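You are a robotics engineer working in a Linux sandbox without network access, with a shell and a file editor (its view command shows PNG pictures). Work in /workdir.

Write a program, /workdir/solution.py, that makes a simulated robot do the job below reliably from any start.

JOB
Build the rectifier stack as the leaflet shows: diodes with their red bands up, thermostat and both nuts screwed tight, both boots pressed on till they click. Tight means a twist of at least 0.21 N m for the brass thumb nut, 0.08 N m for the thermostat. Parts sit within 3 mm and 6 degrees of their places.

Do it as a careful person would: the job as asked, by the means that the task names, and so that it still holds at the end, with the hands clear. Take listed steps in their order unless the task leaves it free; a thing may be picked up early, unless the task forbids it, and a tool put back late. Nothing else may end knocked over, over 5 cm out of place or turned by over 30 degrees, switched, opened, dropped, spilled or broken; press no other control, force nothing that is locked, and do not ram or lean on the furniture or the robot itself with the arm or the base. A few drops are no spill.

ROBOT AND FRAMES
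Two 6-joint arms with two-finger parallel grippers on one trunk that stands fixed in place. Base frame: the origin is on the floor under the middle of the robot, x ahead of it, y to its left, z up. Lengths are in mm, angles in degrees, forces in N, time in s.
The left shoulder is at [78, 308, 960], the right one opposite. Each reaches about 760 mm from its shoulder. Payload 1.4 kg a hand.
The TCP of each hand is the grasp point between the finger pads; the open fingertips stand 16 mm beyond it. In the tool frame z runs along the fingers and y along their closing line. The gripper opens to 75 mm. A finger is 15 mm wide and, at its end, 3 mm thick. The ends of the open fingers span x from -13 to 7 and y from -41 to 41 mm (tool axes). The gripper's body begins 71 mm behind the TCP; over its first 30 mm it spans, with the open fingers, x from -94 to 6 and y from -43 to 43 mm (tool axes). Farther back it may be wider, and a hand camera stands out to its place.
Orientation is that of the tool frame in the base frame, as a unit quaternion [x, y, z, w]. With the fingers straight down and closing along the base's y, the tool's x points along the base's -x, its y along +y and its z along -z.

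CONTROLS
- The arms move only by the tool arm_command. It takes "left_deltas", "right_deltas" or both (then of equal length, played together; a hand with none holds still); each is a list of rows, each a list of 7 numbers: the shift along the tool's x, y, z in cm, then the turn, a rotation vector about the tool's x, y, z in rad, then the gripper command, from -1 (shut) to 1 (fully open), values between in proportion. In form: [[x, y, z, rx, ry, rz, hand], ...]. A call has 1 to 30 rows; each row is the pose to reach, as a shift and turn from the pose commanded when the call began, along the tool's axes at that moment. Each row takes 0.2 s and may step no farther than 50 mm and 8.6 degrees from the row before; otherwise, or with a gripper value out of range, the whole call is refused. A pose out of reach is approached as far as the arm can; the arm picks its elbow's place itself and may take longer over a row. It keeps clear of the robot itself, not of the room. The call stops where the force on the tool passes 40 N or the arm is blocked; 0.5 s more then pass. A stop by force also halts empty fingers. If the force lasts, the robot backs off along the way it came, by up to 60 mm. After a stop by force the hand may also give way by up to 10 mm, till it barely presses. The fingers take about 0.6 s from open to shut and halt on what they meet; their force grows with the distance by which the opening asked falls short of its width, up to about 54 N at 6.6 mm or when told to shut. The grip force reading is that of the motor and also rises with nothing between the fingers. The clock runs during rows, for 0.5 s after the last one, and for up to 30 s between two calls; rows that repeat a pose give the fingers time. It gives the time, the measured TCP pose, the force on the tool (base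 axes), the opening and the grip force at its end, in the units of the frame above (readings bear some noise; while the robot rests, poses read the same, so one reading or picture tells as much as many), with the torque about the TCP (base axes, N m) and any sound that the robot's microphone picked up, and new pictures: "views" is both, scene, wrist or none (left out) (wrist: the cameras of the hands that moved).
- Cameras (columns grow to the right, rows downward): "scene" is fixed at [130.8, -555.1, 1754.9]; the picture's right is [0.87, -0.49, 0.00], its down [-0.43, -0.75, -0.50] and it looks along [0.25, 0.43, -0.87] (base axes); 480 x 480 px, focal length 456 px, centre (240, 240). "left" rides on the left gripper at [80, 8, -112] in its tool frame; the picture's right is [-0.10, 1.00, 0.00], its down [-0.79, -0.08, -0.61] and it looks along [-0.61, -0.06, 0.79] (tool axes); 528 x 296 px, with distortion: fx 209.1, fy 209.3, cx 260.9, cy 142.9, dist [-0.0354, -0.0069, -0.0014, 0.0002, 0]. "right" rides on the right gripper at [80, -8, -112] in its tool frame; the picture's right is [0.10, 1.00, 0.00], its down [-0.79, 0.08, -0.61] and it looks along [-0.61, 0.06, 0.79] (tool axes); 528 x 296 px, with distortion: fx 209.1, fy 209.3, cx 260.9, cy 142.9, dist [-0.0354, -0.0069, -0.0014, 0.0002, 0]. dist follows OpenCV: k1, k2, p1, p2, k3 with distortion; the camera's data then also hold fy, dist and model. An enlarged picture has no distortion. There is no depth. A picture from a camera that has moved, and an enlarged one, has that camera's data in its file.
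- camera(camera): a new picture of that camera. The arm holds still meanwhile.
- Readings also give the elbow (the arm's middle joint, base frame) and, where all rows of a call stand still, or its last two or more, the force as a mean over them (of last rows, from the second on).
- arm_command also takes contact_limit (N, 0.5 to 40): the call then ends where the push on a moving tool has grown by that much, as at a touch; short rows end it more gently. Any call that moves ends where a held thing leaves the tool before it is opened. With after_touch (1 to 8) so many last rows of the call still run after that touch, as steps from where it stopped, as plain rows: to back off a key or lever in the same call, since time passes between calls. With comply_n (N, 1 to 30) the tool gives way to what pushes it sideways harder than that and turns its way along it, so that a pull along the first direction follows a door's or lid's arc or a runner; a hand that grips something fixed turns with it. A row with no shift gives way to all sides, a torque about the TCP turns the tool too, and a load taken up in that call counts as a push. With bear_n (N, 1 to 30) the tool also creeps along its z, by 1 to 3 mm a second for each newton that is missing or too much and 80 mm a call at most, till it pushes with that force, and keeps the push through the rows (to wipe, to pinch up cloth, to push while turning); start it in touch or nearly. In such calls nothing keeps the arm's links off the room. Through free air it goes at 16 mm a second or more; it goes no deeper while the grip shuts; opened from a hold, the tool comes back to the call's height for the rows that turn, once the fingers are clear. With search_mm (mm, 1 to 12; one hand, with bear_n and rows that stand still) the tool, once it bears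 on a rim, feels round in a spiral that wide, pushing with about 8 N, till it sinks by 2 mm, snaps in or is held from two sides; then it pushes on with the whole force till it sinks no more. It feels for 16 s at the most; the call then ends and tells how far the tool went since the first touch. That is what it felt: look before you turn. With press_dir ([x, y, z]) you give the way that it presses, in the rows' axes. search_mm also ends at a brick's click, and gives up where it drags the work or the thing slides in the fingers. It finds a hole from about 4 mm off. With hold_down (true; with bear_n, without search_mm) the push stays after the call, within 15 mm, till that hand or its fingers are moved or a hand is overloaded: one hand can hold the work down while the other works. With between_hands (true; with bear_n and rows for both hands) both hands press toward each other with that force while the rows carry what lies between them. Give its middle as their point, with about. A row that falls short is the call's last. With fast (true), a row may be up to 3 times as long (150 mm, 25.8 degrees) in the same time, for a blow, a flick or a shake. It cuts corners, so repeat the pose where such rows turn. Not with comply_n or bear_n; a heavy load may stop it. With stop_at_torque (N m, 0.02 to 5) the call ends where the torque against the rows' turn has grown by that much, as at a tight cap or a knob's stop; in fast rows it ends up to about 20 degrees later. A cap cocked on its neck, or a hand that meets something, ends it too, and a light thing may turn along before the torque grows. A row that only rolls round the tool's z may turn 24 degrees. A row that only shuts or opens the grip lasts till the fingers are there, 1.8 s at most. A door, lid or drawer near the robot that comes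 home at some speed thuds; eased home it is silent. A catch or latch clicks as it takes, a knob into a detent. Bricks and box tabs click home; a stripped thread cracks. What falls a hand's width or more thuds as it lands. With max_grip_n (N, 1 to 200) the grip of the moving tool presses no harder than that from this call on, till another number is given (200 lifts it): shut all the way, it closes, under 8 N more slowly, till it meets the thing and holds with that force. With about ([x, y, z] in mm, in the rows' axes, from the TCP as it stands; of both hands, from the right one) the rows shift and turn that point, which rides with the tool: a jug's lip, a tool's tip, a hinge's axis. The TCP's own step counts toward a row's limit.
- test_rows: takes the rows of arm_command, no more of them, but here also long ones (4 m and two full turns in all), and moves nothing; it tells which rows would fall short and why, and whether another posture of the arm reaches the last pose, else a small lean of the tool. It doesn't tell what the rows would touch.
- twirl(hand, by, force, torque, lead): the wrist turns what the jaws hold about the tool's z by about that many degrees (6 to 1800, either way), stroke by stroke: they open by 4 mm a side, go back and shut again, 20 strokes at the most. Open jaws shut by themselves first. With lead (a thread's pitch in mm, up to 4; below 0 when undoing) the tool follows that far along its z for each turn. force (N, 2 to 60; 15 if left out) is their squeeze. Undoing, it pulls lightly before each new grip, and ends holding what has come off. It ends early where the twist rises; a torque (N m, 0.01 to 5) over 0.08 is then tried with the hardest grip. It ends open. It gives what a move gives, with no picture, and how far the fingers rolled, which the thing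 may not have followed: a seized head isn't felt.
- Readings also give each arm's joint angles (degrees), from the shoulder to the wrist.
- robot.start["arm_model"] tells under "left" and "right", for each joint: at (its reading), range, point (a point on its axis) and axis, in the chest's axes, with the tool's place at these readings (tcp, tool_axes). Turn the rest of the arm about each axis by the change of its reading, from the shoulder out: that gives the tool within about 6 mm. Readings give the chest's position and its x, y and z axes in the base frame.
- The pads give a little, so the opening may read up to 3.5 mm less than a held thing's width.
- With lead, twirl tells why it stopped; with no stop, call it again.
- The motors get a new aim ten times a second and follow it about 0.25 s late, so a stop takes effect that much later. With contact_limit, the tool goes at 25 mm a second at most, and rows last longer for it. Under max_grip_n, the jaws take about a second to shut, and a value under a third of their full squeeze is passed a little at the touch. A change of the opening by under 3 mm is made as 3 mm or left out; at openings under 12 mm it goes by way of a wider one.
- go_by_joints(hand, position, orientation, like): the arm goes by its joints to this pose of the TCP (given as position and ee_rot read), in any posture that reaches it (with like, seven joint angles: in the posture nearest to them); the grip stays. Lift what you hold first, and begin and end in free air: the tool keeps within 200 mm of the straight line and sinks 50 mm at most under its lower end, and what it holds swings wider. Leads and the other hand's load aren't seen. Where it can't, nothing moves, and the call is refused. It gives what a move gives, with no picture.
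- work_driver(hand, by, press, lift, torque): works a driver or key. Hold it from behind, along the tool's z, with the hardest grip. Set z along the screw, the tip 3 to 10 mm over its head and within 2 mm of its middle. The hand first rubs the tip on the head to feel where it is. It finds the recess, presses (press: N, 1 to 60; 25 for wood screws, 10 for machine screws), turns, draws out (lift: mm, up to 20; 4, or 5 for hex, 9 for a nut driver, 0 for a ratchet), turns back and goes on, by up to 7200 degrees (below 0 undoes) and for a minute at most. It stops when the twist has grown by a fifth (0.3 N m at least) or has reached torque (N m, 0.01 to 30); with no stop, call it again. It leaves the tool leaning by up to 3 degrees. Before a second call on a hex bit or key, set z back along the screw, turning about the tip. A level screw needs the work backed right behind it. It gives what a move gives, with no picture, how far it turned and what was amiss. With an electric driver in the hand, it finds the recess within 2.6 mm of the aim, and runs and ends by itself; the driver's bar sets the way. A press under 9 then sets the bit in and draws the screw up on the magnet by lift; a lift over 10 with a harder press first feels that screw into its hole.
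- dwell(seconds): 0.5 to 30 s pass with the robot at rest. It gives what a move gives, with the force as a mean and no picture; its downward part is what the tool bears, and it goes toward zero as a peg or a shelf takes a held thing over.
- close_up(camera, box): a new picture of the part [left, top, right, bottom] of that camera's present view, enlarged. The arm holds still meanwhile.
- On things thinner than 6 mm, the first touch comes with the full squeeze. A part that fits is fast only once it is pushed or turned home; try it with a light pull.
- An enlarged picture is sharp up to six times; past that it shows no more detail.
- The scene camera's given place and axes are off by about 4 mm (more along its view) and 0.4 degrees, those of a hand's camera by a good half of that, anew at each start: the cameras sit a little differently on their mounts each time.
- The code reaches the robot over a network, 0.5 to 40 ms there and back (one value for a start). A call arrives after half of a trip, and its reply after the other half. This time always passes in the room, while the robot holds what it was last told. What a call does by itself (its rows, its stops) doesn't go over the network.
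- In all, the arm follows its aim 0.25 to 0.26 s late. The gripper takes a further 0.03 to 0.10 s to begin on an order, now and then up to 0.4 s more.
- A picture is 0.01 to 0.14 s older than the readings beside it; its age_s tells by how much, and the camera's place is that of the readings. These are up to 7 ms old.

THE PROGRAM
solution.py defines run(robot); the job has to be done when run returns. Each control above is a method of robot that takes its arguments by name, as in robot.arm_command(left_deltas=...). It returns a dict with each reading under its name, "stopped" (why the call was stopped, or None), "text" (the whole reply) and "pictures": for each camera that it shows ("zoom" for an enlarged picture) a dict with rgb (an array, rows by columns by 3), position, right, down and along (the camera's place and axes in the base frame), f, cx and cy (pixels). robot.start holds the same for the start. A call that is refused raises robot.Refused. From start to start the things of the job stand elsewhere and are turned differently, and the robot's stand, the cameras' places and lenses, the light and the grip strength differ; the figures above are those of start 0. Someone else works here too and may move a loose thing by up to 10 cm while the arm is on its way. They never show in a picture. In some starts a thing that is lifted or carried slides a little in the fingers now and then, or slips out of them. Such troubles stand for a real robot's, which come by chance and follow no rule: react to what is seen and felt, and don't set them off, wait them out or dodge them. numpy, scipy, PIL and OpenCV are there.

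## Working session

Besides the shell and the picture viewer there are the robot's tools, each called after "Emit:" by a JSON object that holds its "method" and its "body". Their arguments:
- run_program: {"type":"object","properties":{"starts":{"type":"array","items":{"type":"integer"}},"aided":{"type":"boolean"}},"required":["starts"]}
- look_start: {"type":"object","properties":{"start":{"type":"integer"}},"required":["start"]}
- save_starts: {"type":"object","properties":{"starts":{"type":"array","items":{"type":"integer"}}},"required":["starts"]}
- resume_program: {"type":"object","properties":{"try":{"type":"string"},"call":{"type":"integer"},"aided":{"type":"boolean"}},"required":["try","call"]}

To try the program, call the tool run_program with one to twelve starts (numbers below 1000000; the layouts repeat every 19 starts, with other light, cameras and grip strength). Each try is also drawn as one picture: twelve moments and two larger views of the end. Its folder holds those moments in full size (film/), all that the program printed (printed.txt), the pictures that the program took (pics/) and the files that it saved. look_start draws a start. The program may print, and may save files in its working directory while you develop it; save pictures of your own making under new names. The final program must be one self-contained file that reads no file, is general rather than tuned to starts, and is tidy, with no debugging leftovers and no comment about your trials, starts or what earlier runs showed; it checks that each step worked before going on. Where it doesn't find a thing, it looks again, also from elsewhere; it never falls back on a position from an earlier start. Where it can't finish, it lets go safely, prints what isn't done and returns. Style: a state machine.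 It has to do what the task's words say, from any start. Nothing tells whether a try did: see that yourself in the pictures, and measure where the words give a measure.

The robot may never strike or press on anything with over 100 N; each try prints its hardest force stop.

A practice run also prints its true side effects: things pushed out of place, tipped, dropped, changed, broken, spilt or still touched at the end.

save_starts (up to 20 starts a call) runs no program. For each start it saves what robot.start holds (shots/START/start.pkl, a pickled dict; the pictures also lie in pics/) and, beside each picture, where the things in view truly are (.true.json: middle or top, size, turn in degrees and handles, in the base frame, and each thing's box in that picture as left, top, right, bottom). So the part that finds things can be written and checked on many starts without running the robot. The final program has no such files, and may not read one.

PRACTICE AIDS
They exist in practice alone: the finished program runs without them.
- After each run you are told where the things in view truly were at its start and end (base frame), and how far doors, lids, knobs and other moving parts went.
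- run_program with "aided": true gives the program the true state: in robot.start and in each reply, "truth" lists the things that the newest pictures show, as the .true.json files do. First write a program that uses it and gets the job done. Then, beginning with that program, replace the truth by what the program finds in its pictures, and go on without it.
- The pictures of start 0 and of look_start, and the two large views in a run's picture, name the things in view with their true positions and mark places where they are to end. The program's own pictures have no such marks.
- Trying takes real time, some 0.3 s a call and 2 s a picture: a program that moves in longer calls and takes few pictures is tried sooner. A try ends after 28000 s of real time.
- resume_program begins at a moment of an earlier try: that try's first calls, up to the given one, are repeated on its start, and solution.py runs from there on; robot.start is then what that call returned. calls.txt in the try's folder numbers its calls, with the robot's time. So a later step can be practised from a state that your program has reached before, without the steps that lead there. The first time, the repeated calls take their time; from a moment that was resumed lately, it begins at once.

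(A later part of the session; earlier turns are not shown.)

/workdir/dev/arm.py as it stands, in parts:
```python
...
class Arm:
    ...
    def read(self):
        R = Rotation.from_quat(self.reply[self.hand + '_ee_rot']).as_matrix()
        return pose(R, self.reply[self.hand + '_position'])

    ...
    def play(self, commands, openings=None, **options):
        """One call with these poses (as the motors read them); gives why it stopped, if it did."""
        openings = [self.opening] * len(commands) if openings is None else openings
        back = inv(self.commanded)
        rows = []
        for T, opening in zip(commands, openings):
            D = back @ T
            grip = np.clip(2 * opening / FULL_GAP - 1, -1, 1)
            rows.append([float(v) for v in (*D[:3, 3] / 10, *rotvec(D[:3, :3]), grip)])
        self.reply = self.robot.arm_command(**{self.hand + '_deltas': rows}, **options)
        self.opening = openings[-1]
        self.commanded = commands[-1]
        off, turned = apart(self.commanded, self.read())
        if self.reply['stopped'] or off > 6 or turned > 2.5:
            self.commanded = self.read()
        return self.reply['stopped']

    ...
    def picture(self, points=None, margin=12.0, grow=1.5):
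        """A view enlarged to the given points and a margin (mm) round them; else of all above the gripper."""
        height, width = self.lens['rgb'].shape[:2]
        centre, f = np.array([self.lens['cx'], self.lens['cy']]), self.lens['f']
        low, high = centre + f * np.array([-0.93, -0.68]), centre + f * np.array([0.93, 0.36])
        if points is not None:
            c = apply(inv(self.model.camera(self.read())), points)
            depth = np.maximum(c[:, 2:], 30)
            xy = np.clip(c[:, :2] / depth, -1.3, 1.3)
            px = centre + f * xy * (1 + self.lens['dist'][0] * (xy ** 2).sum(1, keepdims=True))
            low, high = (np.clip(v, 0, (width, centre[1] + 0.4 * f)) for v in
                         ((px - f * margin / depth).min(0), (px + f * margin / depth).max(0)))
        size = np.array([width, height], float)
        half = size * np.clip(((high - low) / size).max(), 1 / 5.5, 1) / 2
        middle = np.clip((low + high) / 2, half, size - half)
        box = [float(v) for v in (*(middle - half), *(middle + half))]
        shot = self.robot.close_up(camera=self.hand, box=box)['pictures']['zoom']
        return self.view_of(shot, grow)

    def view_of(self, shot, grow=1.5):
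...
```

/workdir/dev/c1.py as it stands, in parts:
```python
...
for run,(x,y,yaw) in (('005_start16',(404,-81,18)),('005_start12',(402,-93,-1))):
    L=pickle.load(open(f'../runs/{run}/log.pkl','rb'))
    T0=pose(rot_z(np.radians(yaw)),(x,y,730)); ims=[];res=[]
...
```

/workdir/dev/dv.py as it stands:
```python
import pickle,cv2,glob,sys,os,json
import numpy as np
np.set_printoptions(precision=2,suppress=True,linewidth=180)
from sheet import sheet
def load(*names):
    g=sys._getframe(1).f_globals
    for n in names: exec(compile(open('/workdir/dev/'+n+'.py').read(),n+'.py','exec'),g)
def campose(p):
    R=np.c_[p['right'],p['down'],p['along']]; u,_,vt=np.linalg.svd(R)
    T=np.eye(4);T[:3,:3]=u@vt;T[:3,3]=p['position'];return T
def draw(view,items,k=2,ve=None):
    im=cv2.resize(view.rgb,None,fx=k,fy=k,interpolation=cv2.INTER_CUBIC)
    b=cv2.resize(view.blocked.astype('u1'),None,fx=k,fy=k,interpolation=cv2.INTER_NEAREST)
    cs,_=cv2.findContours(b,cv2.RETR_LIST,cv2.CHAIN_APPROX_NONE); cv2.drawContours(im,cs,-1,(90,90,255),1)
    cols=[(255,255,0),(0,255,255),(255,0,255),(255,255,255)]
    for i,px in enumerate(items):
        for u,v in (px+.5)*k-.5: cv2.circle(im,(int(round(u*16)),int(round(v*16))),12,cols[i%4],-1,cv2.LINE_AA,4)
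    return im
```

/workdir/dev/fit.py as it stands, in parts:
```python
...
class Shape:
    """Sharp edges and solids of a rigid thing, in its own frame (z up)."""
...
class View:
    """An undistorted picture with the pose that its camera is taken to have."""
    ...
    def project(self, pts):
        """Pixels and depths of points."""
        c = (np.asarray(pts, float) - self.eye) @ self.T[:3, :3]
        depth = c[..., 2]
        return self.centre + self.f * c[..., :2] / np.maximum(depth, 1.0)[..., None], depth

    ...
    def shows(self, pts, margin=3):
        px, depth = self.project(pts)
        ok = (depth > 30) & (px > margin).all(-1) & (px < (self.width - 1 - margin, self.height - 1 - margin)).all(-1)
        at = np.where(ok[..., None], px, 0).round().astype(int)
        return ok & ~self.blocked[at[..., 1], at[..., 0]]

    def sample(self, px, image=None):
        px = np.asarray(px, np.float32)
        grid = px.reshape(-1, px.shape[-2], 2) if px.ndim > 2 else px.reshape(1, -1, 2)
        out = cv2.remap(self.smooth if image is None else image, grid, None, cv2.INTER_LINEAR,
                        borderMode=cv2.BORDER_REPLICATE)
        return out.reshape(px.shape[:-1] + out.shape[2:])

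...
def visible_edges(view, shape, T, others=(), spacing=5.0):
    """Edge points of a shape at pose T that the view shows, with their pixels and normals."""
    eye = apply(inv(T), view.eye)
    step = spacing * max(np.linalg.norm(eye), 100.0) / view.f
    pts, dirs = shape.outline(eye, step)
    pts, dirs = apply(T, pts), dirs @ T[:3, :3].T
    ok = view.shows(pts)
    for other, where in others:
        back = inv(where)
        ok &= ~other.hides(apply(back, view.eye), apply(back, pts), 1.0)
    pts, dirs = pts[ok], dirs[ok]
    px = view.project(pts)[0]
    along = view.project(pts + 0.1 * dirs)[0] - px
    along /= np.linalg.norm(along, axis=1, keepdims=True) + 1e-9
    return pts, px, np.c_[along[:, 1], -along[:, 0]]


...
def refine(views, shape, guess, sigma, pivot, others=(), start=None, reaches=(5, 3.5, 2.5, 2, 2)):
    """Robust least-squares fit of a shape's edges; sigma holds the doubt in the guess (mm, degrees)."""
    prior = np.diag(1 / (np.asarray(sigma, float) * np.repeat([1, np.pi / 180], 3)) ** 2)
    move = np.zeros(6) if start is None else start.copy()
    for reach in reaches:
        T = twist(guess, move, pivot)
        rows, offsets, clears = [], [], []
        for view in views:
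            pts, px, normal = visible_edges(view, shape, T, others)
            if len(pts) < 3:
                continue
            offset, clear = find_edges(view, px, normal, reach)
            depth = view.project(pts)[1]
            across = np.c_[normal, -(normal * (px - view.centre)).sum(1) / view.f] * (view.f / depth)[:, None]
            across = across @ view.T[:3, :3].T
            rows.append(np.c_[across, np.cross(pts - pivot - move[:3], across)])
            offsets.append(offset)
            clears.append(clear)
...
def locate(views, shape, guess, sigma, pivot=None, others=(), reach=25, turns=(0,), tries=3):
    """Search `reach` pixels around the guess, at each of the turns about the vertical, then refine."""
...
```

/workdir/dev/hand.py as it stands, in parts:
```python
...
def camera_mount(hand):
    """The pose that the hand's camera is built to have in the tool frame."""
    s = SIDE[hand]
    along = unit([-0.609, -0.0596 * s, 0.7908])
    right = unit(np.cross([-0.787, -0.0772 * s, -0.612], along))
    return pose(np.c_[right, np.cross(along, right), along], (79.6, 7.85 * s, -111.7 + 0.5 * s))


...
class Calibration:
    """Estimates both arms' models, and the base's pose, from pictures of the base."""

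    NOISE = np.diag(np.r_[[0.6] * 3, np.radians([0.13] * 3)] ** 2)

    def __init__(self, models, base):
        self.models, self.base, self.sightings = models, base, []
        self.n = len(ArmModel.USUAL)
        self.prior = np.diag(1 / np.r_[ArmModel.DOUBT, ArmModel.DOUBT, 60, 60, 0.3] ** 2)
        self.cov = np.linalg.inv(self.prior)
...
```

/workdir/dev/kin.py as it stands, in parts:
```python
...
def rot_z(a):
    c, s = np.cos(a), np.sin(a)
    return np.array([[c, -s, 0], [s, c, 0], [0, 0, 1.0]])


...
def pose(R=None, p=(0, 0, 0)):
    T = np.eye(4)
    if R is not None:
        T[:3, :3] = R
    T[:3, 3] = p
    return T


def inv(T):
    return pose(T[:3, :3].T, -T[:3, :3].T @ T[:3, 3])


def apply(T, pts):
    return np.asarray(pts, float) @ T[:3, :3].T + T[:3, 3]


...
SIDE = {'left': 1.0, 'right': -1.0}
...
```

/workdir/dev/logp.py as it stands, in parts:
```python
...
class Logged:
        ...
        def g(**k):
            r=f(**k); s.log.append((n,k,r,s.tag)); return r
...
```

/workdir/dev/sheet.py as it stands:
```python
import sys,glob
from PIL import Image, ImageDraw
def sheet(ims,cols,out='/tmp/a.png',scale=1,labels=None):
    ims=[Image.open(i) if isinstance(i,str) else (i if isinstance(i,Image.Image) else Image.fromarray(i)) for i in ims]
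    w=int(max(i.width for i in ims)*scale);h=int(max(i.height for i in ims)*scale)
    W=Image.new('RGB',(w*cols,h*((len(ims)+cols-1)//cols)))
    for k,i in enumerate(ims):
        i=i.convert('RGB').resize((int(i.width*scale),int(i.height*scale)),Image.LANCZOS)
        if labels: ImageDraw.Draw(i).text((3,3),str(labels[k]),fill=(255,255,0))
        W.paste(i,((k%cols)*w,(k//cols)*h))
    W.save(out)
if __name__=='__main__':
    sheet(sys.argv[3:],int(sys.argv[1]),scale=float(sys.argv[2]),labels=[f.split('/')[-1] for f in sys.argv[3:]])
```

Emit:
{"method": "run_program", "body": {"starts": [10,11,12,14,15,16,17,18], "aided": true}}

```text
start 10: the program ran to its end; ended at 150 s after 91 calls; force stops 0; side effects: none; picture: runs/011_start10/film.png
truly, at the start (base frame, mm): lower heat sink middle [465.0, 217.0, 785.0], turned -90.0 degrees; lower bus bar middle [483.0, 541.0, 752.0], turned -89.0 degrees; upper bus bar middle [424.0, -172.0, 750.0], turned -167.0 degrees; diode locator middle [596.0, 225.0, 745.0], turned -85.0 degrees; disc diode middle [268.0, 361.0, 740.0], turned -32.0 degrees; disc diode middle [231.0, 281.0, 740.0], turned 48.0 degrees; disc diode middle [346.0, 275.0, 740.0], turned -155.0 degrees; upper heat sink middle [610.0, 632.0, 748.0], turned 97.0 degrees; stud sleeve middle [498.0, 12.0, 748.0], turned -40.0 degrees; insulating collar middle [453.0, 7.0, 734.0], turned 175.0 degrees; thrust washer middle [365.0, -287.0, 743.0], turned -96.0 degrees; stud sleeve middle [563.0, 75.0, 748.0], turned 82.0 degrees; insulating collar middle [480.0, -357.0, 734.0], turned 22.0 degrees; thrust washer middle [417.0, -293.0, 743.0], turned -96.0 degrees; blue terminal boot middle [365.0, 704.0, 739.0], turned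 146.0 degrees; red terminal boot middle [416.0, 366.0, 739.0], turned -25.0 degrees
truly, at the end (base frame, mm): lower heat sink middle [465.0, 217.0, 785.0], turned -90.0 degrees; lower bus bar middle [483.0, 541.0, 752.0], turned -89.0 degrees; upper bus bar middle [424.0, -172.0, 750.0], turned -167.0 degrees; diode locator middle [596.0, 225.0, 745.0], turned -85.0 degrees; disc diode middle [268.0, 361.0, 740.0], turned -32.0 degrees; disc diode middle [231.0, 281.0, 740.0], turned 48.0 degrees; disc diode middle [346.0, 275.0, 740.0], turned -155.0 degrees; upper heat sink middle [610.0, 632.0, 748.0], turned 97.0 degrees; stud sleeve middle [498.0, 12.0, 748.0], turned -40.0 degrees; insulating collar middle [453.0, 7.0, 734.0], turned 175.0 degrees; thrust washer middle [365.0, -287.0, 743.0], turned -96.0 degrees; stud sleeve middle [563.0, 75.0, 748.0], turned 82.0 degrees; insulating collar middle [480.0, -357.0, 734.0], turned 22.0 degrees; thrust washer middle [417.0, -293.0, 743.0], turned -96.0 degrees; blue terminal boot middle [365.0, 704.0, 739.0], turned 146.0 degrees; red terminal boot middle [416.0, 366.0, 739.0], turned -25.0 degrees
left 81 0.80/12.9 0.86/11.4 0.79/1.9 0.85/3.7 0.85/1.4 0.79/1.3 0.88/1.3 0.83/1.2 0.79/0.3
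right 81 0.77/36.4 0.84/4.2 0.72/9.6 0.67/2.2 0.71/1.8 0.85/2.8 0.72/2.4 0.73/1.2 0.85/0.9
cpu 5

start 11: the program ran to its end; ended at 141 s after 87 calls; force stops 0; side effects: none; picture: runs/011_start11/film.png
truly, at the start (base frame, mm): lower heat sink middle [513.0, 81.0, 785.0], turned 87.0 degrees; lower bus bar middle [555.0, 384.0, 752.0], turned -90.0 degrees; upper bus bar middle [566.0, -373.0, 746.0], turned -6.0 degrees; diode locator middle [654.0, 60.0, 745.0], turned -84.0 degrees; disc diode middle [664.0, 253.0, 740.0], turned 150.0 degrees; disc diode middle [378.0, 343.0, 740.0], turned 82.0 degrees; disc diode middle [416.0, 259.0, 740.0], turned -7.0 degrees; upper heat sink middle [724.0, 506.0, 748.0], turned 107.0 degrees; stud sleeve middle [521.0, -78.0, 748.0], turned 149.0 degrees; insulating collar middle [354.0, -31.0, 734.0], turned -173.0 degrees; thrust washer middle [466.0, -411.0, 743.0], turned -62.0 degrees; stud sleeve middle [328.0, 29.0, 748.0], turned -17.0 degrees; thrust washer middle [512.0, -386.0, 743.0], turned -62.0 degrees; blue terminal boot middle [480.0, 573.0, 739.0], turned 138.0 degrees; red terminal boot middle [466.0, 509.0, 739.0], turned 19.0 degrees; brass thumb nut middle [288.0, -56.0, 737.0], turned -108.0 degrees
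truly, at the end (base frame, mm): lower heat sink middle [513.0, 81.0, 785.0], turned 87.0 degrees; lower bus bar middle [555.0, 384.0, 752.0], turned -90.0 degrees; upper bus bar middle [566.0, -373.0, 746.0], turned -6.0 degrees; diode locator middle [654.0, 60.0, 745.0], turned -84.0 degrees; disc diode middle [664.0, 253.0, 740.0], turned 150.0 degrees; disc diode middle [378.0, 343.0, 740.0], turned 82.0 degrees; disc diode middle [416.0, 259.0, 740.0], turned -7.0 degrees; upper heat sink middle [724.0, 506.0, 748.0], turned 107.0 degrees; stud sleeve middle [521.0, -78.0, 748.0], turned 149.0 degrees; insulating collar middle [354.0, -31.0, 734.0], turned -173.0 degrees; thrust washer middle [466.0, -411.0, 743.0], turned -62.0 degrees; stud sleeve middle [328.0, 29.0, 748.0], turned -17.0 degrees; thrust washer middle [512.0, -386.0, 743.0], turned -62.0 degrees; blue terminal boot middle [480.0, 573.0, 739.0], turned 138.0 degrees; red terminal boot middle [466.0, 509.0, 739.0], turned 19.0 degrees; brass thumb nut middle [288.0, -56.0, 737.0], turned -108.0 degrees
left 81 0.81/6.5 0.84/5.1 0.72/3.5 0.76/2.2 0.78/2.3 0.82/1.2 0.77/1.6 0.75/1.4 0.80/0.7
right 81 0.81/10.8 0.81/3.8 0.71/1.7 0.80/2.5 0.76/2.9 0.75/1.2 0.84/0.6 0.85/0.9 0.73/2.4
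cpu 5

start 12: the program ran to its end; ended at 149 s after 89 calls; force stops 0; side effects: none; picture: runs/011_start12/film.png
truly, at the start (base frame, mm): lower heat sink middle [402.0, -93.0, 785.0], turned -1.0 degrees; lower bus bar middle [482.0, 153.0, 752.0], turned -114.0 degrees; upper bus bar middle [556.0, -569.0, 746.0], turned -93.0 degrees; diode locator middle [604.0, -175.0, 745.0], turned -107.0 degrees; disc diode middle [462.0, 408.0, 740.0], turned -144.0 degrees; disc diode middle [632.0, 381.0, 740.0], turned 159.0 degrees; disc diode middle [298.0, 260.0, 740.0], turned -82.0 degrees; upper heat sink middle [632.0, 177.0, 748.0], turned -94.0 degrees; stud sleeve middle [603.0, -423.0, 748.0], turned -164.0 degrees; insulating collar middle [286.0, -498.0, 734.0], turned 128.0 degrees; thrust washer middle [430.0, -595.0, 743.0], turned -92.0 degrees; stud sleeve middle [331.0, -330.0, 748.0], turned -6.0 degrees; thrust washer middle [482.0, -597.0, 743.0], turned -92.0 degrees; blue terminal boot middle [249.0, 85.0, 739.0], turned -128.0 degrees; red terminal boot middle [350.0, 144.0, 739.0], turned -2.0 degrees; brass thumb nut middle [412.0, -300.0, 737.0], turned 67.0 degrees
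truly, at the end (base frame, mm): lower heat sink middle [402.0, -93.0, 785.0], turned -1.0 degrees; lower bus bar middle [482.0, 153.0, 752.0], turned -114.0 degrees; upper bus bar middle [556.0, -569.0, 746.0], turned -93.0 degrees; diode locator middle [604.0, -175.0, 745.0], turned -107.0 degrees; disc diode middle [462.0, 408.0, 740.0], turned -144.0 degrees; disc diode middle [632.0, 381.0, 740.0], turned 159.0 degrees; disc diode middle [298.0, 260.0, 740.0], turned -82.0 degrees; upper heat sink middle [632.0, 177.0, 748.0], turned -94.0 degrees; stud sleeve middle [603.0, -423.0, 748.0], turned -164.0 degrees; insulating collar middle [286.0, -498.0, 734.0], turned 128.0 degrees; thrust washer middle [430.0, -595.0, 743.0], turned -92.0 degrees; stud sleeve middle [331.0, -330.0, 748.0], turned -6.0 degrees; thrust washer middle [482.0, -597.0, 743.0], turned -92.0 degrees; blue terminal boot middle [249.0, 85.0, 739.0], turned -128.0 degrees; red terminal boot middle [350.0, 144.0, 739.0], turned -2.0 degrees; brass thumb nut middle [412.0, -300.0, 737.0], turned 67.0 degrees
left 81 0.88/9.4 0.81/4.1 0.87/2.8 0.84/3.3 0.76/1.8 0.86/1.8 0.83/1.9 0.70/1.9 0.88/1.0
right 81 0.79/9.5 0.81/2.7 0.74/3.2 0.82/1.9 0.74/3.4 0.78/1.7 0.81/1.0 0.77/1.7 0.80/0.9
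cpu 5

start 14: the program ran to its end; ended at 149 s after 89 calls; force stops 0; side effects: none; picture: runs/011_start14/film.png
truly, at the start (base frame, mm): lower heat sink middle [498.0, 107.0, 785.0], turned -86.0 degrees; lower bus bar middle [542.0, 371.0, 752.0], turned -85.0 degrees; upper bus bar middle [551.0, -225.0, 752.0], turned -90.0 degrees; diode locator middle [665.0, 149.0, 745.0], turned -86.0 degrees; disc diode middle [406.0, 576.0, 740.0], turned -110.0 degrees; disc diode middle [386.0, 334.0, 740.0], turned 79.0 degrees; disc diode middle [274.0, 169.0, 740.0], turned -32.0 degrees; upper heat sink middle [753.0, 413.0, 748.0], turned 172.0 degrees; stud sleeve middle [445.0, -143.0, 748.0], turned 36.0 degrees; insulating collar middle [394.0, -418.0, 734.0], turned 16.0 degrees; thrust washer middle [623.0, -376.0, 743.0], turned -120.0 degrees; stud sleeve middle [405.0, -198.0, 748.0], turned -155.0 degrees; insulating collar middle [602.0, -66.0, 734.0], turned -145.0 degrees; thrust washer middle [668.0, -402.0, 743.0], turned -120.0 degrees; blue terminal boot middle [612.0, 546.0, 739.0], turned 79.0 degrees; red terminal boot middle [298.0, 442.0, 739.0], turned -116.0 degrees
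truly, at the end (base frame, mm): lower heat sink middle [498.0, 107.0, 785.0], turned -86.0 degrees; lower bus bar middle [542.0, 371.0, 752.0], turned -85.0 degrees; upper bus bar middle [551.0, -225.0, 752.0], turned -90.0 degrees; diode locator middle [665.0, 149.0, 745.0], turned -86.0 degrees; disc diode middle [406.0, 576.0, 740.0], turned -110.0 degrees; disc diode middle [386.0, 334.0, 740.0], turned 79.0 degrees; disc diode middle [274.0, 169.0, 740.0], turned -32.0 degrees; upper heat sink middle [753.0, 413.0, 748.0], turned 172.0 degrees; stud sleeve middle [445.0, -143.0, 748.0], turned 36.0 degrees; insulating collar middle [394.0, -418.0, 734.0], turned 16.0 degrees; thrust washer middle [623.0, -376.0, 743.0], turned -120.0 degrees; stud sleeve middle [405.0, -198.0, 748.0], turned -155.0 degrees; insulating collar middle [602.0, -66.0, 734.0], turned -145.0 degrees; thrust washer middle [668.0, -402.0, 743.0], turned -120.0 degrees; blue terminal boot middle [612.0, 546.0, 739.0], turned 79.0 degrees; red terminal boot middle [298.0, 442.0, 739.0], turned -116.0 degrees
left 81 0.80/6.5 0.87/3.4 0.86/5.1 0.82/1.9 0.78/1.2 0.85/0.5 0.85/2.9 0.80/1.0 0.85/1.4
right 81 0.82/12.7 0.81/4.0 0.87/2.5 0.77/4.1 0.86/2.0 0.76/2.1 0.82/1.6 0.72/0.9 0.84/1.1
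cpu 5

start 15: the program ran to its end; ended at 144 s after 90 calls; force stops 0; side effects: none; picture: runs/011_start15/film.png
truly, at the start (base frame, mm): lower heat sink middle [361.0, -146.0, 785.0], turned -20.0 degrees; lower bus bar middle [543.0, 129.0, 752.0], turned -97.0 degrees; upper bus bar middle [520.0, -421.0, 759.0], turned 2.0 degrees; diode locator middle [635.0, -181.0, 745.0], turned -80.0 degrees; disc diode middle [404.0, 350.0, 740.0], turned -76.0 degrees; disc diode middle [322.0, 5.0, 740.0], turned -70.0 degrees; disc diode middle [292.0, 208.0, 740.0], turned -178.0 degrees; upper heat sink middle [789.0, 199.0, 748.0], turned 124.0 degrees; stud sleeve middle [288.0, -563.0, 748.0], turned -50.0 degrees; insulating collar middle [494.0, -661.0, 734.0], turned -79.0 degrees; thrust washer middle [554.0, -645.0, 743.0], turned -82.0 degrees; stud sleeve middle [382.0, -605.0, 748.0], turned 59.0 degrees; insulating collar middle [697.0, -333.0, 734.0], turned 48.0 degrees; thrust washer middle [605.0, -638.0, 743.0], turned -82.0 degrees; blue terminal boot middle [482.0, 302.0, 739.0], turned 49.0 degrees; red terminal boot middle [666.0, 194.0, 739.0], turned 150.0 degrees
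truly, at the end (base frame, mm): lower heat sink middle [361.0, -146.0, 785.0], turned -20.0 degrees; lower bus bar middle [543.0, 129.0, 752.0], turned -97.0 degrees; upper bus bar middle [520.0, -421.0, 759.0], turned 2.0 degrees; diode locator middle [635.0, -181.0, 745.0], turned -80.0 degrees; disc diode middle [404.0, 350.0, 740.0], turned -76.0 degrees; disc diode middle [322.0, 5.0, 740.0], turned -70.0 degrees; disc diode middle [292.0, 208.0, 740.0], turned -178.0 degrees; upper heat sink middle [789.0, 199.0, 748.0], turned 124.0 degrees; stud sleeve middle [288.0, -563.0, 748.0], turned -50.0 degrees; insulating collar middle [494.0, -661.0, 734.0], turned -79.0 degrees; thrust washer middle [554.0, -645.0, 743.0], turned -82.0 degrees; stud sleeve middle [382.0, -605.0, 748.0], turned 59.0 degrees; insulating collar middle [697.0, -333.0, 734.0], turned 48.0 degrees; thrust washer middle [605.0, -638.0, 743.0], turned -82.0 degrees; blue terminal boot middle [482.0, 302.0, 739.0], turned 49.0 degrees; red terminal boot middle [666.0, 194.0, 739.0], turned 150.0 degrees
left 81 0.84/25.1 0.79/7.7 0.88/3.6 0.86/5.1 0.86/2.2 0.85/1.4 0.79/1.1 0.86/4.8 0.82/1.3
right 81 0.56/29.3 0.78/33.4 0.76/2.4 0.73/3.2 0.80/3.2 0.78/3.0 0.85/0.5 0.78/1.4 0.77/0.4
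cpu 5

start 16: the program ran to its end; ended at 149 s after 89 calls; force stops 0; side effects: none; picture: runs/011_start16/film.png
truly, at the start (base frame, mm): lower heat sink middle [404.0, -81.0, 785.0], turned 18.0 degrees; lower bus bar middle [524.0, 357.0, 751.0], turned -89.0 degrees; upper bus bar middle [580.0, -293.0, 752.0], turned -161.0 degrees; diode locator middle [644.0, -59.0, 745.0], turned -92.0 degrees; disc diode middle [565.0, 103.0, 740.0], turned -64.0 degrees; disc diode middle [406.0, 168.0, 740.0], turned 46.0 degrees; disc diode middle [401.0, 396.0, 740.0], turned 68.0 degrees; upper heat sink middle [752.0, 356.0, 748.0], turned -69.0 degrees; stud sleeve middle [366.0, -222.0, 748.0], turned 171.0 degrees; insulating collar middle [477.0, -275.0, 734.0], turned -85.0 degrees; thrust washer middle [629.0, -528.0, 743.0], turned -95.0 degrees; stud sleeve middle [284.0, -270.0, 748.0], turned -23.0 degrees; insulating collar middle [586.0, -209.0, 734.0], turned -14.0 degrees; thrust washer middle [681.0, -533.0, 743.0], turned -95.0 degrees; blue terminal boot middle [423.0, 101.0, 739.0], turned 178.0 degrees; red terminal boot middle [279.0, 292.0, 739.0], turned -98.0 degrees
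truly, at the end (base frame, mm): lower heat sink middle [404.0, -81.0, 785.0], turned 18.0 degrees; lower bus bar middle [524.0, 357.0, 751.0], turned -89.0 degrees; upper bus bar middle [580.0, -293.0, 752.0], turned -161.0 degrees; diode locator middle [644.0, -59.0, 745.0], turned -92.0 degrees; disc diode middle [565.0, 103.0, 740.0], turned -64.0 degrees; disc diode middle [406.0, 168.0, 740.0], turned 46.0 degrees; disc diode middle [401.0, 396.0, 740.0], turned 68.0 degrees; upper heat sink middle [752.0, 356.0, 748.0], turned -69.0 degrees; stud sleeve middle [366.0, -222.0, 748.0], turned 171.0 degrees; insulating collar middle [477.0, -275.0, 734.0], turned -85.0 degrees; thrust washer middle [629.0, -528.0, 743.0], turned -95.0 degrees; stud sleeve middle [284.0, -270.0, 748.0], turned -23.0 degrees; insulating collar middle [586.0, -209.0, 734.0], turned -14.0 degrees; thrust washer middle [681.0, -533.0, 743.0], turned -95.0 degrees; blue terminal boot middle [423.0, 101.0, 739.0], turned 178.0 degrees; red terminal boot middle [279.0, 292.0, 739.0], turned -98.0 degrees
left 81 0.83/16.6 0.87/10.0 0.77/1.5 0.85/2.8 0.76/1.9 0.83/2.0 0.77/1.2 0.81/0.6 0.84/1.7
right 81 0.87/10.0 0.83/3.2 0.83/2.0 0.84/3.9 0.80/2.6 0.84/2.3 0.85/2.2 0.78/1.0 0.82/2.3
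cpu 5

start 17: the program ran to its end; ended at 135 s after 88 calls; force stops 0; side effects: none; picture: runs/011_start17/film.png
truly, at the start (base frame, mm): lower heat sink middle [500.0, -61.0, 785.0], turned 102.0 degrees; lower bus bar middle [510.0, 361.0, 752.0], turned -82.0 degrees; upper bus bar middle [553.0, -431.0, 748.0], turned -21.0 degrees; diode locator middle [661.0, 142.0, 745.0], turned -90.0 degrees; disc diode middle [591.0, 562.0, 740.0], turned 82.0 degrees; disc diode middle [416.0, 197.0, 740.0], turned -57.0 degrees; disc diode middle [527.0, 119.0, 740.0], turned -98.0 degrees; upper heat sink middle [721.0, 435.0, 748.0], turned -58.0 degrees; stud sleeve middle [299.0, -346.0, 748.0], turned 21.0 degrees; insulating collar middle [703.0, -276.0, 734.0], turned -104.0 degrees; thrust washer middle [516.0, -476.0, 744.0], turned -79.0 degrees; stud sleeve middle [419.0, 117.0, 748.0], turned 33.0 degrees; insulating collar middle [681.0, -195.0, 734.0], turned -179.0 degrees; thrust washer middle [567.0, -466.0, 743.0], turned -79.0 degrees; blue terminal boot middle [283.0, 443.0, 739.0], turned -69.0 degrees; red terminal boot middle [247.0, 332.0, 739.0], turned 89.0 degrees
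truly, at the end (base frame, mm): lower heat sink middle [500.0, -61.0, 785.0], turned 102.0 degrees; lower bus bar middle [510.0, 361.0, 752.0], turned -82.0 degrees; upper bus bar middle [553.0, -431.0, 748.0], turned -21.0 degrees; diode locator middle [661.0, 142.0, 745.0], turned -90.0 degrees; disc diode middle [591.0, 562.0, 740.0], turned 82.0 degrees; disc diode middle [416.0, 197.0, 740.0], turned -57.0 degrees; disc diode middle [527.0, 119.0, 740.0], turned -98.0 degrees; upper heat sink middle [721.0, 435.0, 748.0], turned -58.0 degrees; stud sleeve middle [299.0, -346.0, 748.0], turned 21.0 degrees; insulating collar middle [703.0, -276.0, 734.0], turned -104.0 degrees; thrust washer middle [516.0, -476.0, 744.0], turned -79.0 degrees; stud sleeve middle [419.0, 117.0, 748.0], turned 33.0 degrees; insulating collar middle [681.0, -195.0, 734.0], turned -179.0 degrees; thrust washer middle [567.0, -466.0, 743.0], turned -79.0 degrees; blue terminal boot middle [283.0, 443.0, 739.0], turned -69.0 degrees; red terminal boot middle [247.0, 332.0, 739.0], turned 89.0 degrees
left 81 0.88/19.1 0.58/20.1 0.47/19.6 0.83/13.6 0.81/1.3 0.83/2.5 0.84/0.9 0.78/2.6 0.75/1.5
right 81 0.83/20.7 0.81/5.3 0.75/6.2 0.73/4.8 0.82/1.5 0.80/2.3 0.86/1.2 0.71/3.7 0.83/1.3
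cpu 5

start 18: the program ran to its end; ended at 145 s after 90 calls; force stops 0; side effects: none; picture: runs/011_start18/film.png
truly, at the start (base frame, mm): lower heat sink middle [511.0, 97.0, 785.0], turned -85.0 degrees; lower bus bar middle [370.0, 486.0, 740.0], turned -19.0 degrees; upper bus bar middle [658.0, -244.0, 751.0], turned -134.0 degrees; diode locator middle [655.0, 100.0, 745.0], turned -96.0 degrees; disc diode middle [564.0, 546.0, 740.0], turned -28.0 degrees; disc diode middle [377.0, 171.0, 740.0], turned 83.0 degrees; disc diode middle [354.0, 267.0, 740.0], turned -109.0 degrees; upper heat sink middle [722.0, 470.0, 748.0], turned 74.0 degrees; stud sleeve middle [371.0, -11.0, 748.0], turned -170.0 degrees; insulating collar middle [320.0, 46.0, 734.0], turned 121.0 degrees; thrust washer middle [418.0, -298.0, 743.0], turned -126.0 degrees; stud sleeve middle [298.0, -368.0, 748.0], turned -85.0 degrees; insulating collar middle [474.0, -93.0, 734.0], turned -10.0 degrees; thrust washer middle [460.0, -329.0, 743.0], turned -126.0 degrees; blue terminal boot middle [267.0, 616.0, 739.0], turned -72.0 degrees; red terminal boot middle [281.0, 310.0, 739.0], turned 64.0 degrees
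truly, at the end (base frame, mm): lower heat sink middle [511.0, 97.0, 785.0], turned -85.0 degrees; lower bus bar middle [370.0, 486.0, 740.0], turned -19.0 degrees; upper bus bar middle [658.0, -244.0, 751.0], turned -134.0 degrees; diode locator middle [655.0, 100.0, 745.0], turned -96.0 degrees; disc diode middle [564.0, 546.0, 740.0], turned -28.0 degrees; disc diode middle [377.0, 171.0, 740.0], turned 83.0 degrees; disc diode middle [354.0, 267.0, 740.0], turned -109.0 degrees; upper heat sink middle [722.0, 470.0, 748.0], turned 74.0 degrees; stud sleeve middle [371.0, -11.0, 748.0], turned -170.0 degrees; insulating collar middle [320.0, 46.0, 734.0], turned 121.0 degrees; thrust washer middle [418.0, -298.0, 743.0], turned -126.0 degrees; stud sleeve middle [298.0, -368.0, 748.0], turned -85.0 degrees; insulating collar middle [474.0, -93.0, 734.0], turned -10.0 degrees; thrust washer middle [460.0, -329.0, 743.0], turned -126.0 degrees; blue terminal boot middle [267.0, 616.0, 739.0], turned -72.0 degrees; red terminal boot middle [281.0, 310.0, 739.0], turned 64.0 degrees
left 81 0.77/4.9 0.81/5.6 0.84/2.7 0.81/0.8 0.83/1.2 0.84/1.6 0.81/2.4 0.84/0.5 0.84/0.9
right 81 0.81/5.4 0.81/5.4 0.75/2.7 0.71/1.6 0.74/0.9 0.86/2.4 0.71/2.0 0.86/0.5 0.67/3.4
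cpu 5
```

```bash
cd /workdir
cd dev; cat > data.py <<'E'
from dv import *
def runs(): return {int(p.split('start')[-1]):p for p in sorted(glob.glob('/workdir/runs/0[01][019]_start*')) if p.split('/')[-1][:3] in('009','010','011')}
def getlog(s): return pickle.load(open(runs()[s]+'/log.pkl','rb'))
def truths(L):
    T=[]
    for e in L:
        if e[0]=='note': continue
        for t in e[2].get('truth',[]) or []:
            if not any(u['name']==t['name'] and np.linalg.norm(np.subtract(u['centre'],t['centre']))<6 for u in T): T.append(t)
    return T
class Dummy: pass
def views(g,L,tags=None,grow=4):
    r=Dummy(); r.start=L[0][2]; arms={h:g['Arm'](r,h) for h in g['SIDE']}
    note=[e for e in L if e[0]=='note'][-1][2]
    for h in arms: arms[h].model.x=note[0][h]
    out=[]
    for e in L[1:]:
        if e[0]=='arm_command':
            for a in arms.values(): a.reply=e[2]
        if e[0]=='close_up' and (tags is None or e[3] in tags):
            a=arms[e[1]['camera']]; v=a.view_of(e[2]['pictures']['zoom'],grow); v.tag=e[3]; v.gap=a.gap; out.append(v)
    return arms,note[1],out
E
cat > t1.py <<'E'
from data import *
load('kin')
from collections import Counter
A={};X=[]
for s in range(19):
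    L=getlog(s); T=truths(L); A[s]=T; note=L[-1][2]; X+=list(note[0].values())
    c=Counter(t['name'] for t in T)
    r=lambda t:min(np.hypot(t['centre'][0]-60,t['centre'][1]-y) for y in (300,-300))
    print(s,len(T),[(t['name'][:6],*map(int,t['centre'][:2]),int(r(t)),t['tilt']) for t in T if any(k in t['name'] for k in('nut','thermo'))],[(t['name'],t['tilt']) for t in T if 'bar' in t['name'] and t['tilt']])
print(c); print([t for t in T if any(k in t['name'] for k in('nut','thermo','boot'))])
pickle.dump(A,open('truths.pkl','wb'))
print(np.mean(X,0),'\n',np.std(X,0))
E
python3 t1.py
```

```text
0 16 [] [('upper bus bar', 5)]
1 16 [] [('upper bus bar', 4)]
2 16 [] [('upper bus bar', 5)]
3 16 [] [('upper bus bar', 6)]
4 16 [] [('upper bus bar', 2)]
5 16 [] []
6 16 [] []
7 16 [] [('upper bus bar', 6)]
8 16 [] [('upper bus bar', 8)]
9 16 [] [('upper bus bar', 6)]
10 16 [] [('upper bus bar', 6)]
11 17 [('brass ', 288, -56, 333, 0)] [('upper bus bar', 3)]
12 17 [('brass ', 412, -300, 352, 0)] [('upper bus bar', 3)]
13 16 [] [('upper bus bar', 4)]
14 16 [] []
15 16 [] [('upper bus bar', 19)]
16 16 [] [('lower bus bar', 6)]
17 16 [] [('upper bus bar', 4)]
18 16 [] [('upper bus bar', 5)]
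Counter({'disc diode': 3, 'stud sleeve': 2, 'insulating collar': 2, 'thrust washer': 2, 'lower heat sink': 1, 'lower bus bar': 1, 'upper bus bar': 1, 'diode locator': 1, 'upper heat sink': 1, 'blue terminal boot': 1, 'red terminal boot': 1})
[{'name': 'blue terminal boot', 'centre': [267.0, 616.0, 739.0], 'size': [19.0, 19.0, 23.0], 'yaw': -72.0, 'tilt': 90, 'foot_top_z': [730.0, 749.0]}, {'name': 'red terminal boot', 'centre': [281.0, 310.0, 739.0], 'size': [19.0, 19.0, 23.0], 'yaw': 64.0, 'tilt': 90, 'foot_top_z': [730.0, 749.0]}]
[ 0.05  0.01  0.06  0.16  0.15 -0.21  0.04  0.03  0.34  0.79 -0.   -0.    0.19  0.02 -0.89  0.01 -0.16 -0.85  0.84 -0.04  0.02  0.02] 
 [0.48 0.42 0.42 2.02 1.41 1.84 0.01 0.07 0.15 0.13 2.94 1.41 1.65 0.19 0.36 0.24 1.25 1.51 3.   0.15 0.12 0.09]
```

```bash
cd /workdir/dev; cat > t1.py <<'E'
from data import *
load('kin','fit','parts0','hand','arm')
ims=[]
for s in map(int,sys.argv[1:]):
    arms,base,V=views(globals(),getlog(s),('near','far'))
    xs,ys=np.arange(880,100,-2.),np.arange(860,-860,-2.)
    P=np.stack([*np.meshgrid(xs,ys,indexing='ij'),np.full((len(xs),len(ys)),742.)],-1)
    S=0;W=0
    for v in V:
        px,d=v.project(P); ok=v.shows(P); r=P-v.eye; dist=np.linalg.norm(r,axis=-1)
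        w=ok*(-r[...,2]/dist)**8*(300/dist)**2
        S=S+v.sample(px)*w[...,None]; W=W+w
    ims.append((S/(W[...,None]+1e-9)).astype('u1'))
sheet(ims,2,scale=.9)
E
python3 t1.py 0 4 12 15 13 17
```

```text
(no output)
```

View /tmp/a.png

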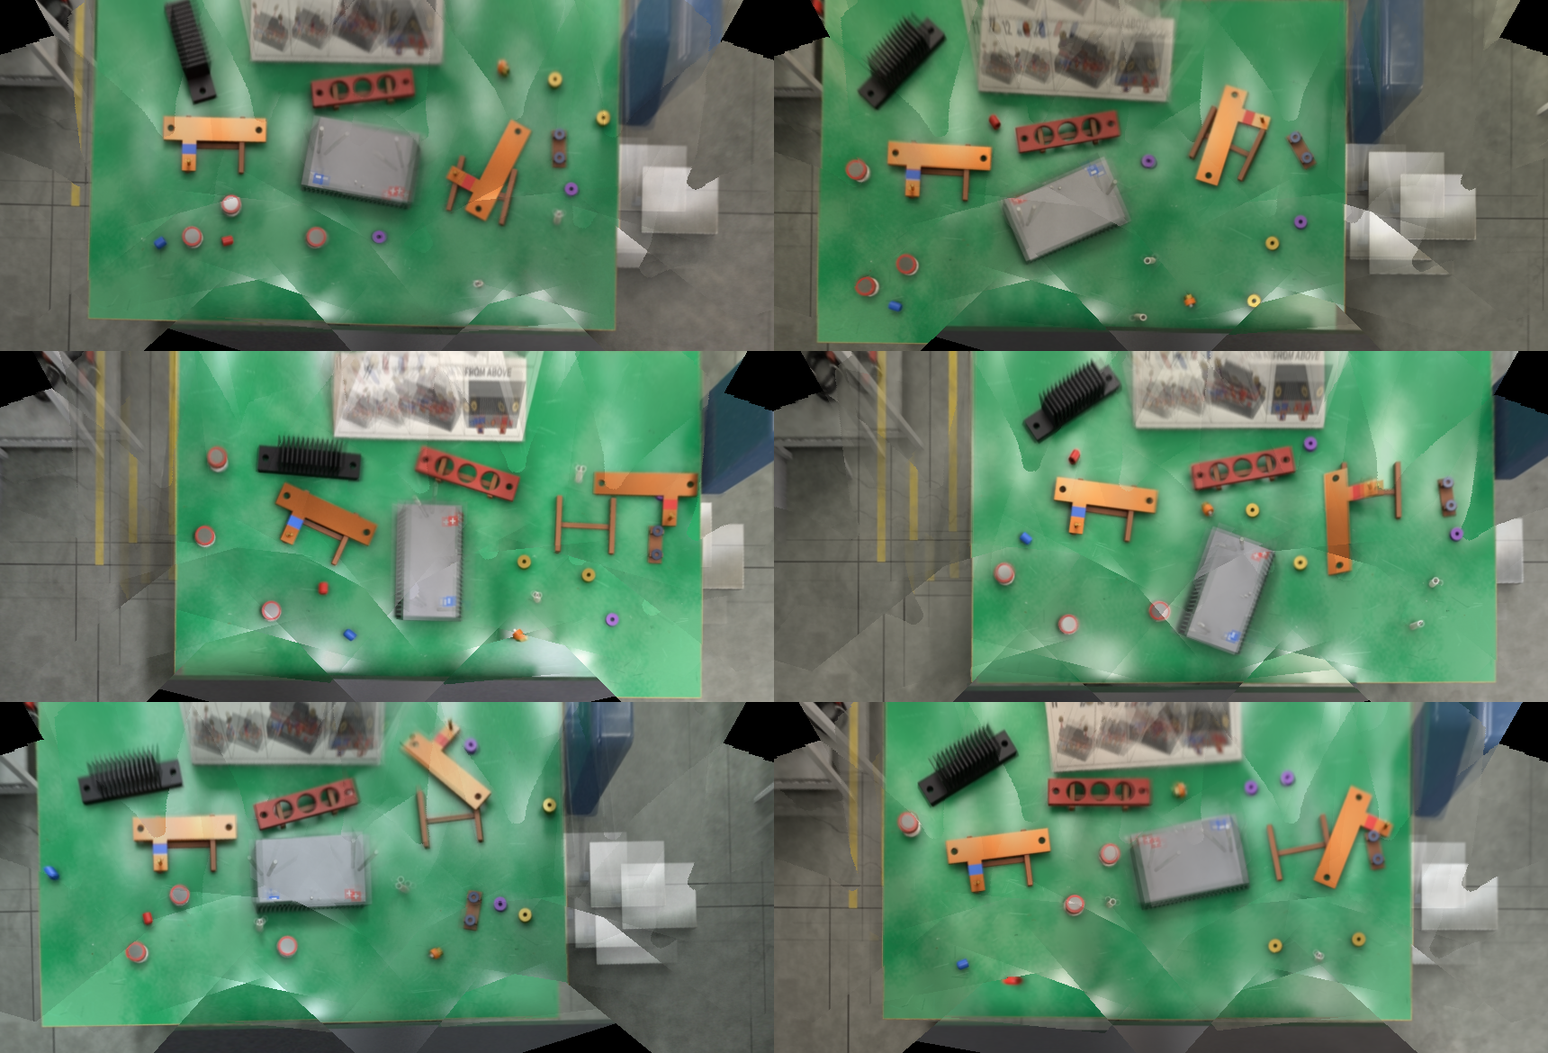

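```bash
cd /workdir/dev; cat > t1.py <<'E'
from data import *
load('kin','fit','parts0','hand','arm')
A=pickle.load(open('truths.pkl','rb'))
from collections import defaultdict
C=defaultdict(list)
ring=lambda r,z:[(r*np.cos(a),r*np.sin(a),z) for a in np.arange(8)*np.pi/4]
for s in range(19):
    arms,base,V=views(globals(),getlog(s),('near','far','cal'))
    sk=[t for t in A[s] if t['name']=='lower heat sink'][0]
    G=base@inv(pose(rot_z(np.radians(sk['yaw'])),(*sk['centre'][:2],730)))
    def add(k,T,pts,wide=False):
        for v in V:
            P=apply(T,pts)
            if v.shows(P).all() and np.linalg.norm(P[0]-v.eye)<480:
                C[k].append(np.median(v.sample(v.project(P)[0]),0))
    add('grey',base,[(0,0,45),(40,30,45),(-40,30,45)]); add('lred',base,[(81,-47,45),(95,-60,45),(81,-60,45)]); add('lblue',base,[(-81,-47,45),(-95,-60,45),(-81,-60,45)])
    for t in A[s]:
        n=t['name']; T=G@pose(rot_z(np.radians(t['yaw'])),(*t['centre'][:2],t['foot_top_z'][0]))
        if n=='lower bus bar' and not t['tilt']: add('bar',T,[(0,36,4),(40,36,4),(-40,36,4)]); add('bband',T,[(-57,-12,4)]); add('wood',T,[(57,-20,0),(57,-10,0)])
        if n=='diode locator': add('locator',T,[(84,17,6),(-84,17,6),(84,-17,6),(-84,-17,6)])
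        if n=='upper heat sink': add('black',T,[(0,0,30),(30,0,30),(-30,0,30)])
        if n=='disc diode': add('dring',T,ring(18,20)); add('dtop',T,ring(6,20)); add('mat',T,ring(50,0))
        if n=='stud sleeve': add('sleeve',T,[(0,0,12),(0,0,16)])
        if n=='insulating collar': add('purple',T,ring(9.5,8))
        if n=='thrust washer': add('slate',T,ring(8,3))
        if n=='brass thumb nut': add('brass',T,ring(9.5,14))
        if 'boot' in n: add(n[:4]+'boot',T,[(0,0,10)])
for k,c in C.items():
    c=np.array(c,'f4'); hsv=cv2.cvtColor(c[None]/255,cv2.COLOR_RGB2HSV)[0]; hsv[:,0]=(hsv[:,0]+60)%360-60
    p=lambda x:np.percentile(x,[2,10,50,90,98])
    print(k.ljust(9),str(len(c)).ljust(4),'H',p(hsv[:,0]).round(),'S',p(hsv[:,1]),'V',p(hsv[:,2]))
E
python3 t1.py
```

```text
grey      416  H [ -3.  15. 200. 236. 255.] S [0.01 0.01 0.05 0.09 0.16] V [0.44 0.52 0.62 0.76 0.88]
lred      376  H [-1.  0.  2.  4.  5.] S [0.47 0.54 0.66 0.75 0.79] V [0.59 0.69 0.83 0.94 0.99]
lblue     393  H [216. 220. 222. 224. 226.] S [0.33 0.52 0.62 0.69 0.73] V [0.55 0.66 0.81 0.95 0.99]
bar       51   H [22. 23. 25. 47. 59.] S [0.08 0.39 0.69 0.78 0.83] V [0.4  0.5  0.85 1.   1.  ]
bband     63   H [219. 220. 222. 226. 229.] S [0.41 0.49 0.63 0.71 0.75] V [0.56 0.66 0.82 0.99 1.  ]
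wood      89   H [ 20.  21.  24.  54. 146.] S [0.31 0.39 0.48 0.56 0.6 ] V [0.35 0.45 0.56 0.68 0.78]
dring     263  H [-2.  1.  6. 12. 28.] S [0.15 0.32 0.5  0.65 0.7 ] V [0.42 0.58 0.71 0.87 0.93]
dtop      315  H [ 21.  43.  80. 189. 225.] S [0.   0.02 0.06 0.12 0.22] V [0.31 0.37 0.53 0.98 1.  ]
mat       170  H [ 86. 134. 143. 149. 151.] S [0.16 0.32 0.49 0.62 0.65] V [0.39 0.47 0.55 0.7  0.8 ]
sleeve    273  H [ 37.  55.  98. 129. 142.] S [0.03 0.08 0.13 0.21 0.24] V [0.34 0.44 0.58 0.76 0.87]
purple    205  H [ 23. 265. 272. 279. 291.] S [0.31 0.4  0.46 0.5  0.62] V [0.48 0.56 0.7  0.85 0.96]
slate     115  H [  9. 193. 223. 245. 283.] S [0.06 0.09 0.19 0.26 0.29] V [0.2  0.3  0.44 0.69 0.92]
blueboot  69   H [218. 220. 222. 224. 225.] S [0.5  0.56 0.66 0.74 0.76] V [0.46 0.58 0.73 0.9  1.  ]
red boot  73   H [  0.   1.   2.   5. 151.] S [0.24 0.58 0.68 0.74 0.79] V [0.37 0.51 0.76 0.91 0.97]
locator   44   H [2. 3. 5. 7. 8.] S [0.45 0.48 0.55 0.62 0.66] V [0.55 0.59 0.65 0.76 0.81]
black     15   H [ 28.  44. 218. 250. 284.] S [0.02 0.03 0.07 0.32 0.39] V [0.03 0.06 0.12 0.23 0.27]
brass     11   H [42. 42. 43. 46. 49.] S [0.45 0.49 0.59 0.63 0.64] V [0.53 0.55 0.72 0.89 0.92]
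```

```bash
cd /workdir/dev; python3 - <<'E'
s=open('fit.py').read()
s=s.replace('''        for view in views:
            pts, px, normal = visible_edges(view, shape, T, others)
            if len(pts) < 3:''','''        for view in views:
            pts, px, normal = visible_edges(view, shape, T, others)
            if len(pts) < 3:''')
s=s.replace('''    eye = apply(inv(T), view.eye)
    step =''','''    shape = shape[view] if isinstance(shape, dict) else shape
    eye = apply(inv(T), view.eye)
    step =''')
open('fit.py','w').write(s)
E
cat >> hand.py <<'E'


def finger_shape(gap):
    """The outline of both fingertips as the hand's camera sees it (tool frame)."""
    outer = ((6.5, 1.7, 15.6), (6.5, 3.4, 6.0), (6.5, 6.4, -10.0), (6.5, 12.0, -26.0), (6.5, 18.0, -40.0))
    back = ((3.5, 0.0, 14.5), (-9.0, 0.0, 1.0), (-27.0, 0.0, -19.0))
    shape = Shape()
    for s in (-1, 1):
        for chain in (outer, back, ((6.5, 0.1, 16.0), (6.5, 1.5, 16.0))):
            pts = [(x, s * (gap / 2 + y), z) for x, y, z in chain]
            shape.lines += list(zip(pts, pts[1:]))
    return shape
E
cat > t1.py <<'E'
from data import *
load('kin','fit','parts0','hand','arm')
D=[]
for s in range(19):
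    arms,base,V=views(globals(),getlog(s),('finger',))
    for h in SIDE:
        vs=[v for v in V if v.arm.hand==h]
        D.append((s,h,[(dict(rgb=v.rgb,f=v.f,cx=v.centre[0]+.5,cy=v.centre[1]+.5),v.gap) for v in vs],arms[h].model.x))
pickle.dump(D,open('/tmp/fing.pkl','wb'))
E
python3 t1.py; cat > t2.py <<'E'
from data import *
load('kin','fit','parts0','hand','arm')
D=pickle.load(open('/tmp/fing.pkl','rb')); ims=[];R=[]
for s,h,ps,x in D:
    M=camera_mount(h); vs=[View(p,M) for p,g in ps]; sh={v:finger_shape(g) for v,(p,g) in zip(vs,ps)}
    f=locate(vs[::-1],sh,np.eye(4),[3,3,3,.2,.2,.2],np.array([6,0,10.]),reach=24)
    tip=apply(f.T,[6,0,16])-[6,0,16]; cam=-M[:3,:3]@x[16:19]
    R.append(np.r_[tip,cam,f.share])
    if s in(0,1) :
        for v in vs: ims.append(draw(v,[visible_edges(v,sh,f.T)[1]],3)[150:600,(450 if v is vs[0] else 0):][:,:650])
R=np.array(R); print(R[:8]); print(R.mean(0),R.std(0),(R[:,:3]-R[:,3:6]).std(0),R[:,6].min()); sheet(ims[:4],2)
E
python3 t2.py
```

```text
[[-0.23  0.74  4.29 -0.07  0.98 -0.93  0.42]
 [ 0.21 -0.09  3.83  1.13  0.62 -4.96  0.39]
 [ 1.7  -2.94  3.47  0.77 -2.42  0.83  0.44]
 [-0.71 -1.22  6.28  0.16 -0.6  -0.83  0.38]
 [-1.29 -0.97  6.89 -2.66 -1.29  2.49  0.4 ]
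 [-2.    1.26  6.66 -0.99  0.5   1.15  0.4 ]
 [-0.51 -0.76  5.72  0.35 -0.23 -2.83  0.44]
 [ 1.63  1.01  1.74  3.67  1.23 -5.37  0.41]]
[-0.35  0.01  4.78 -0.17  0.2  -1.18  0.41] [1.98 1.43 2.03 2.3  1.27 2.43 0.03] [1.43 0.46 1.95] 0.3450781411053586
```

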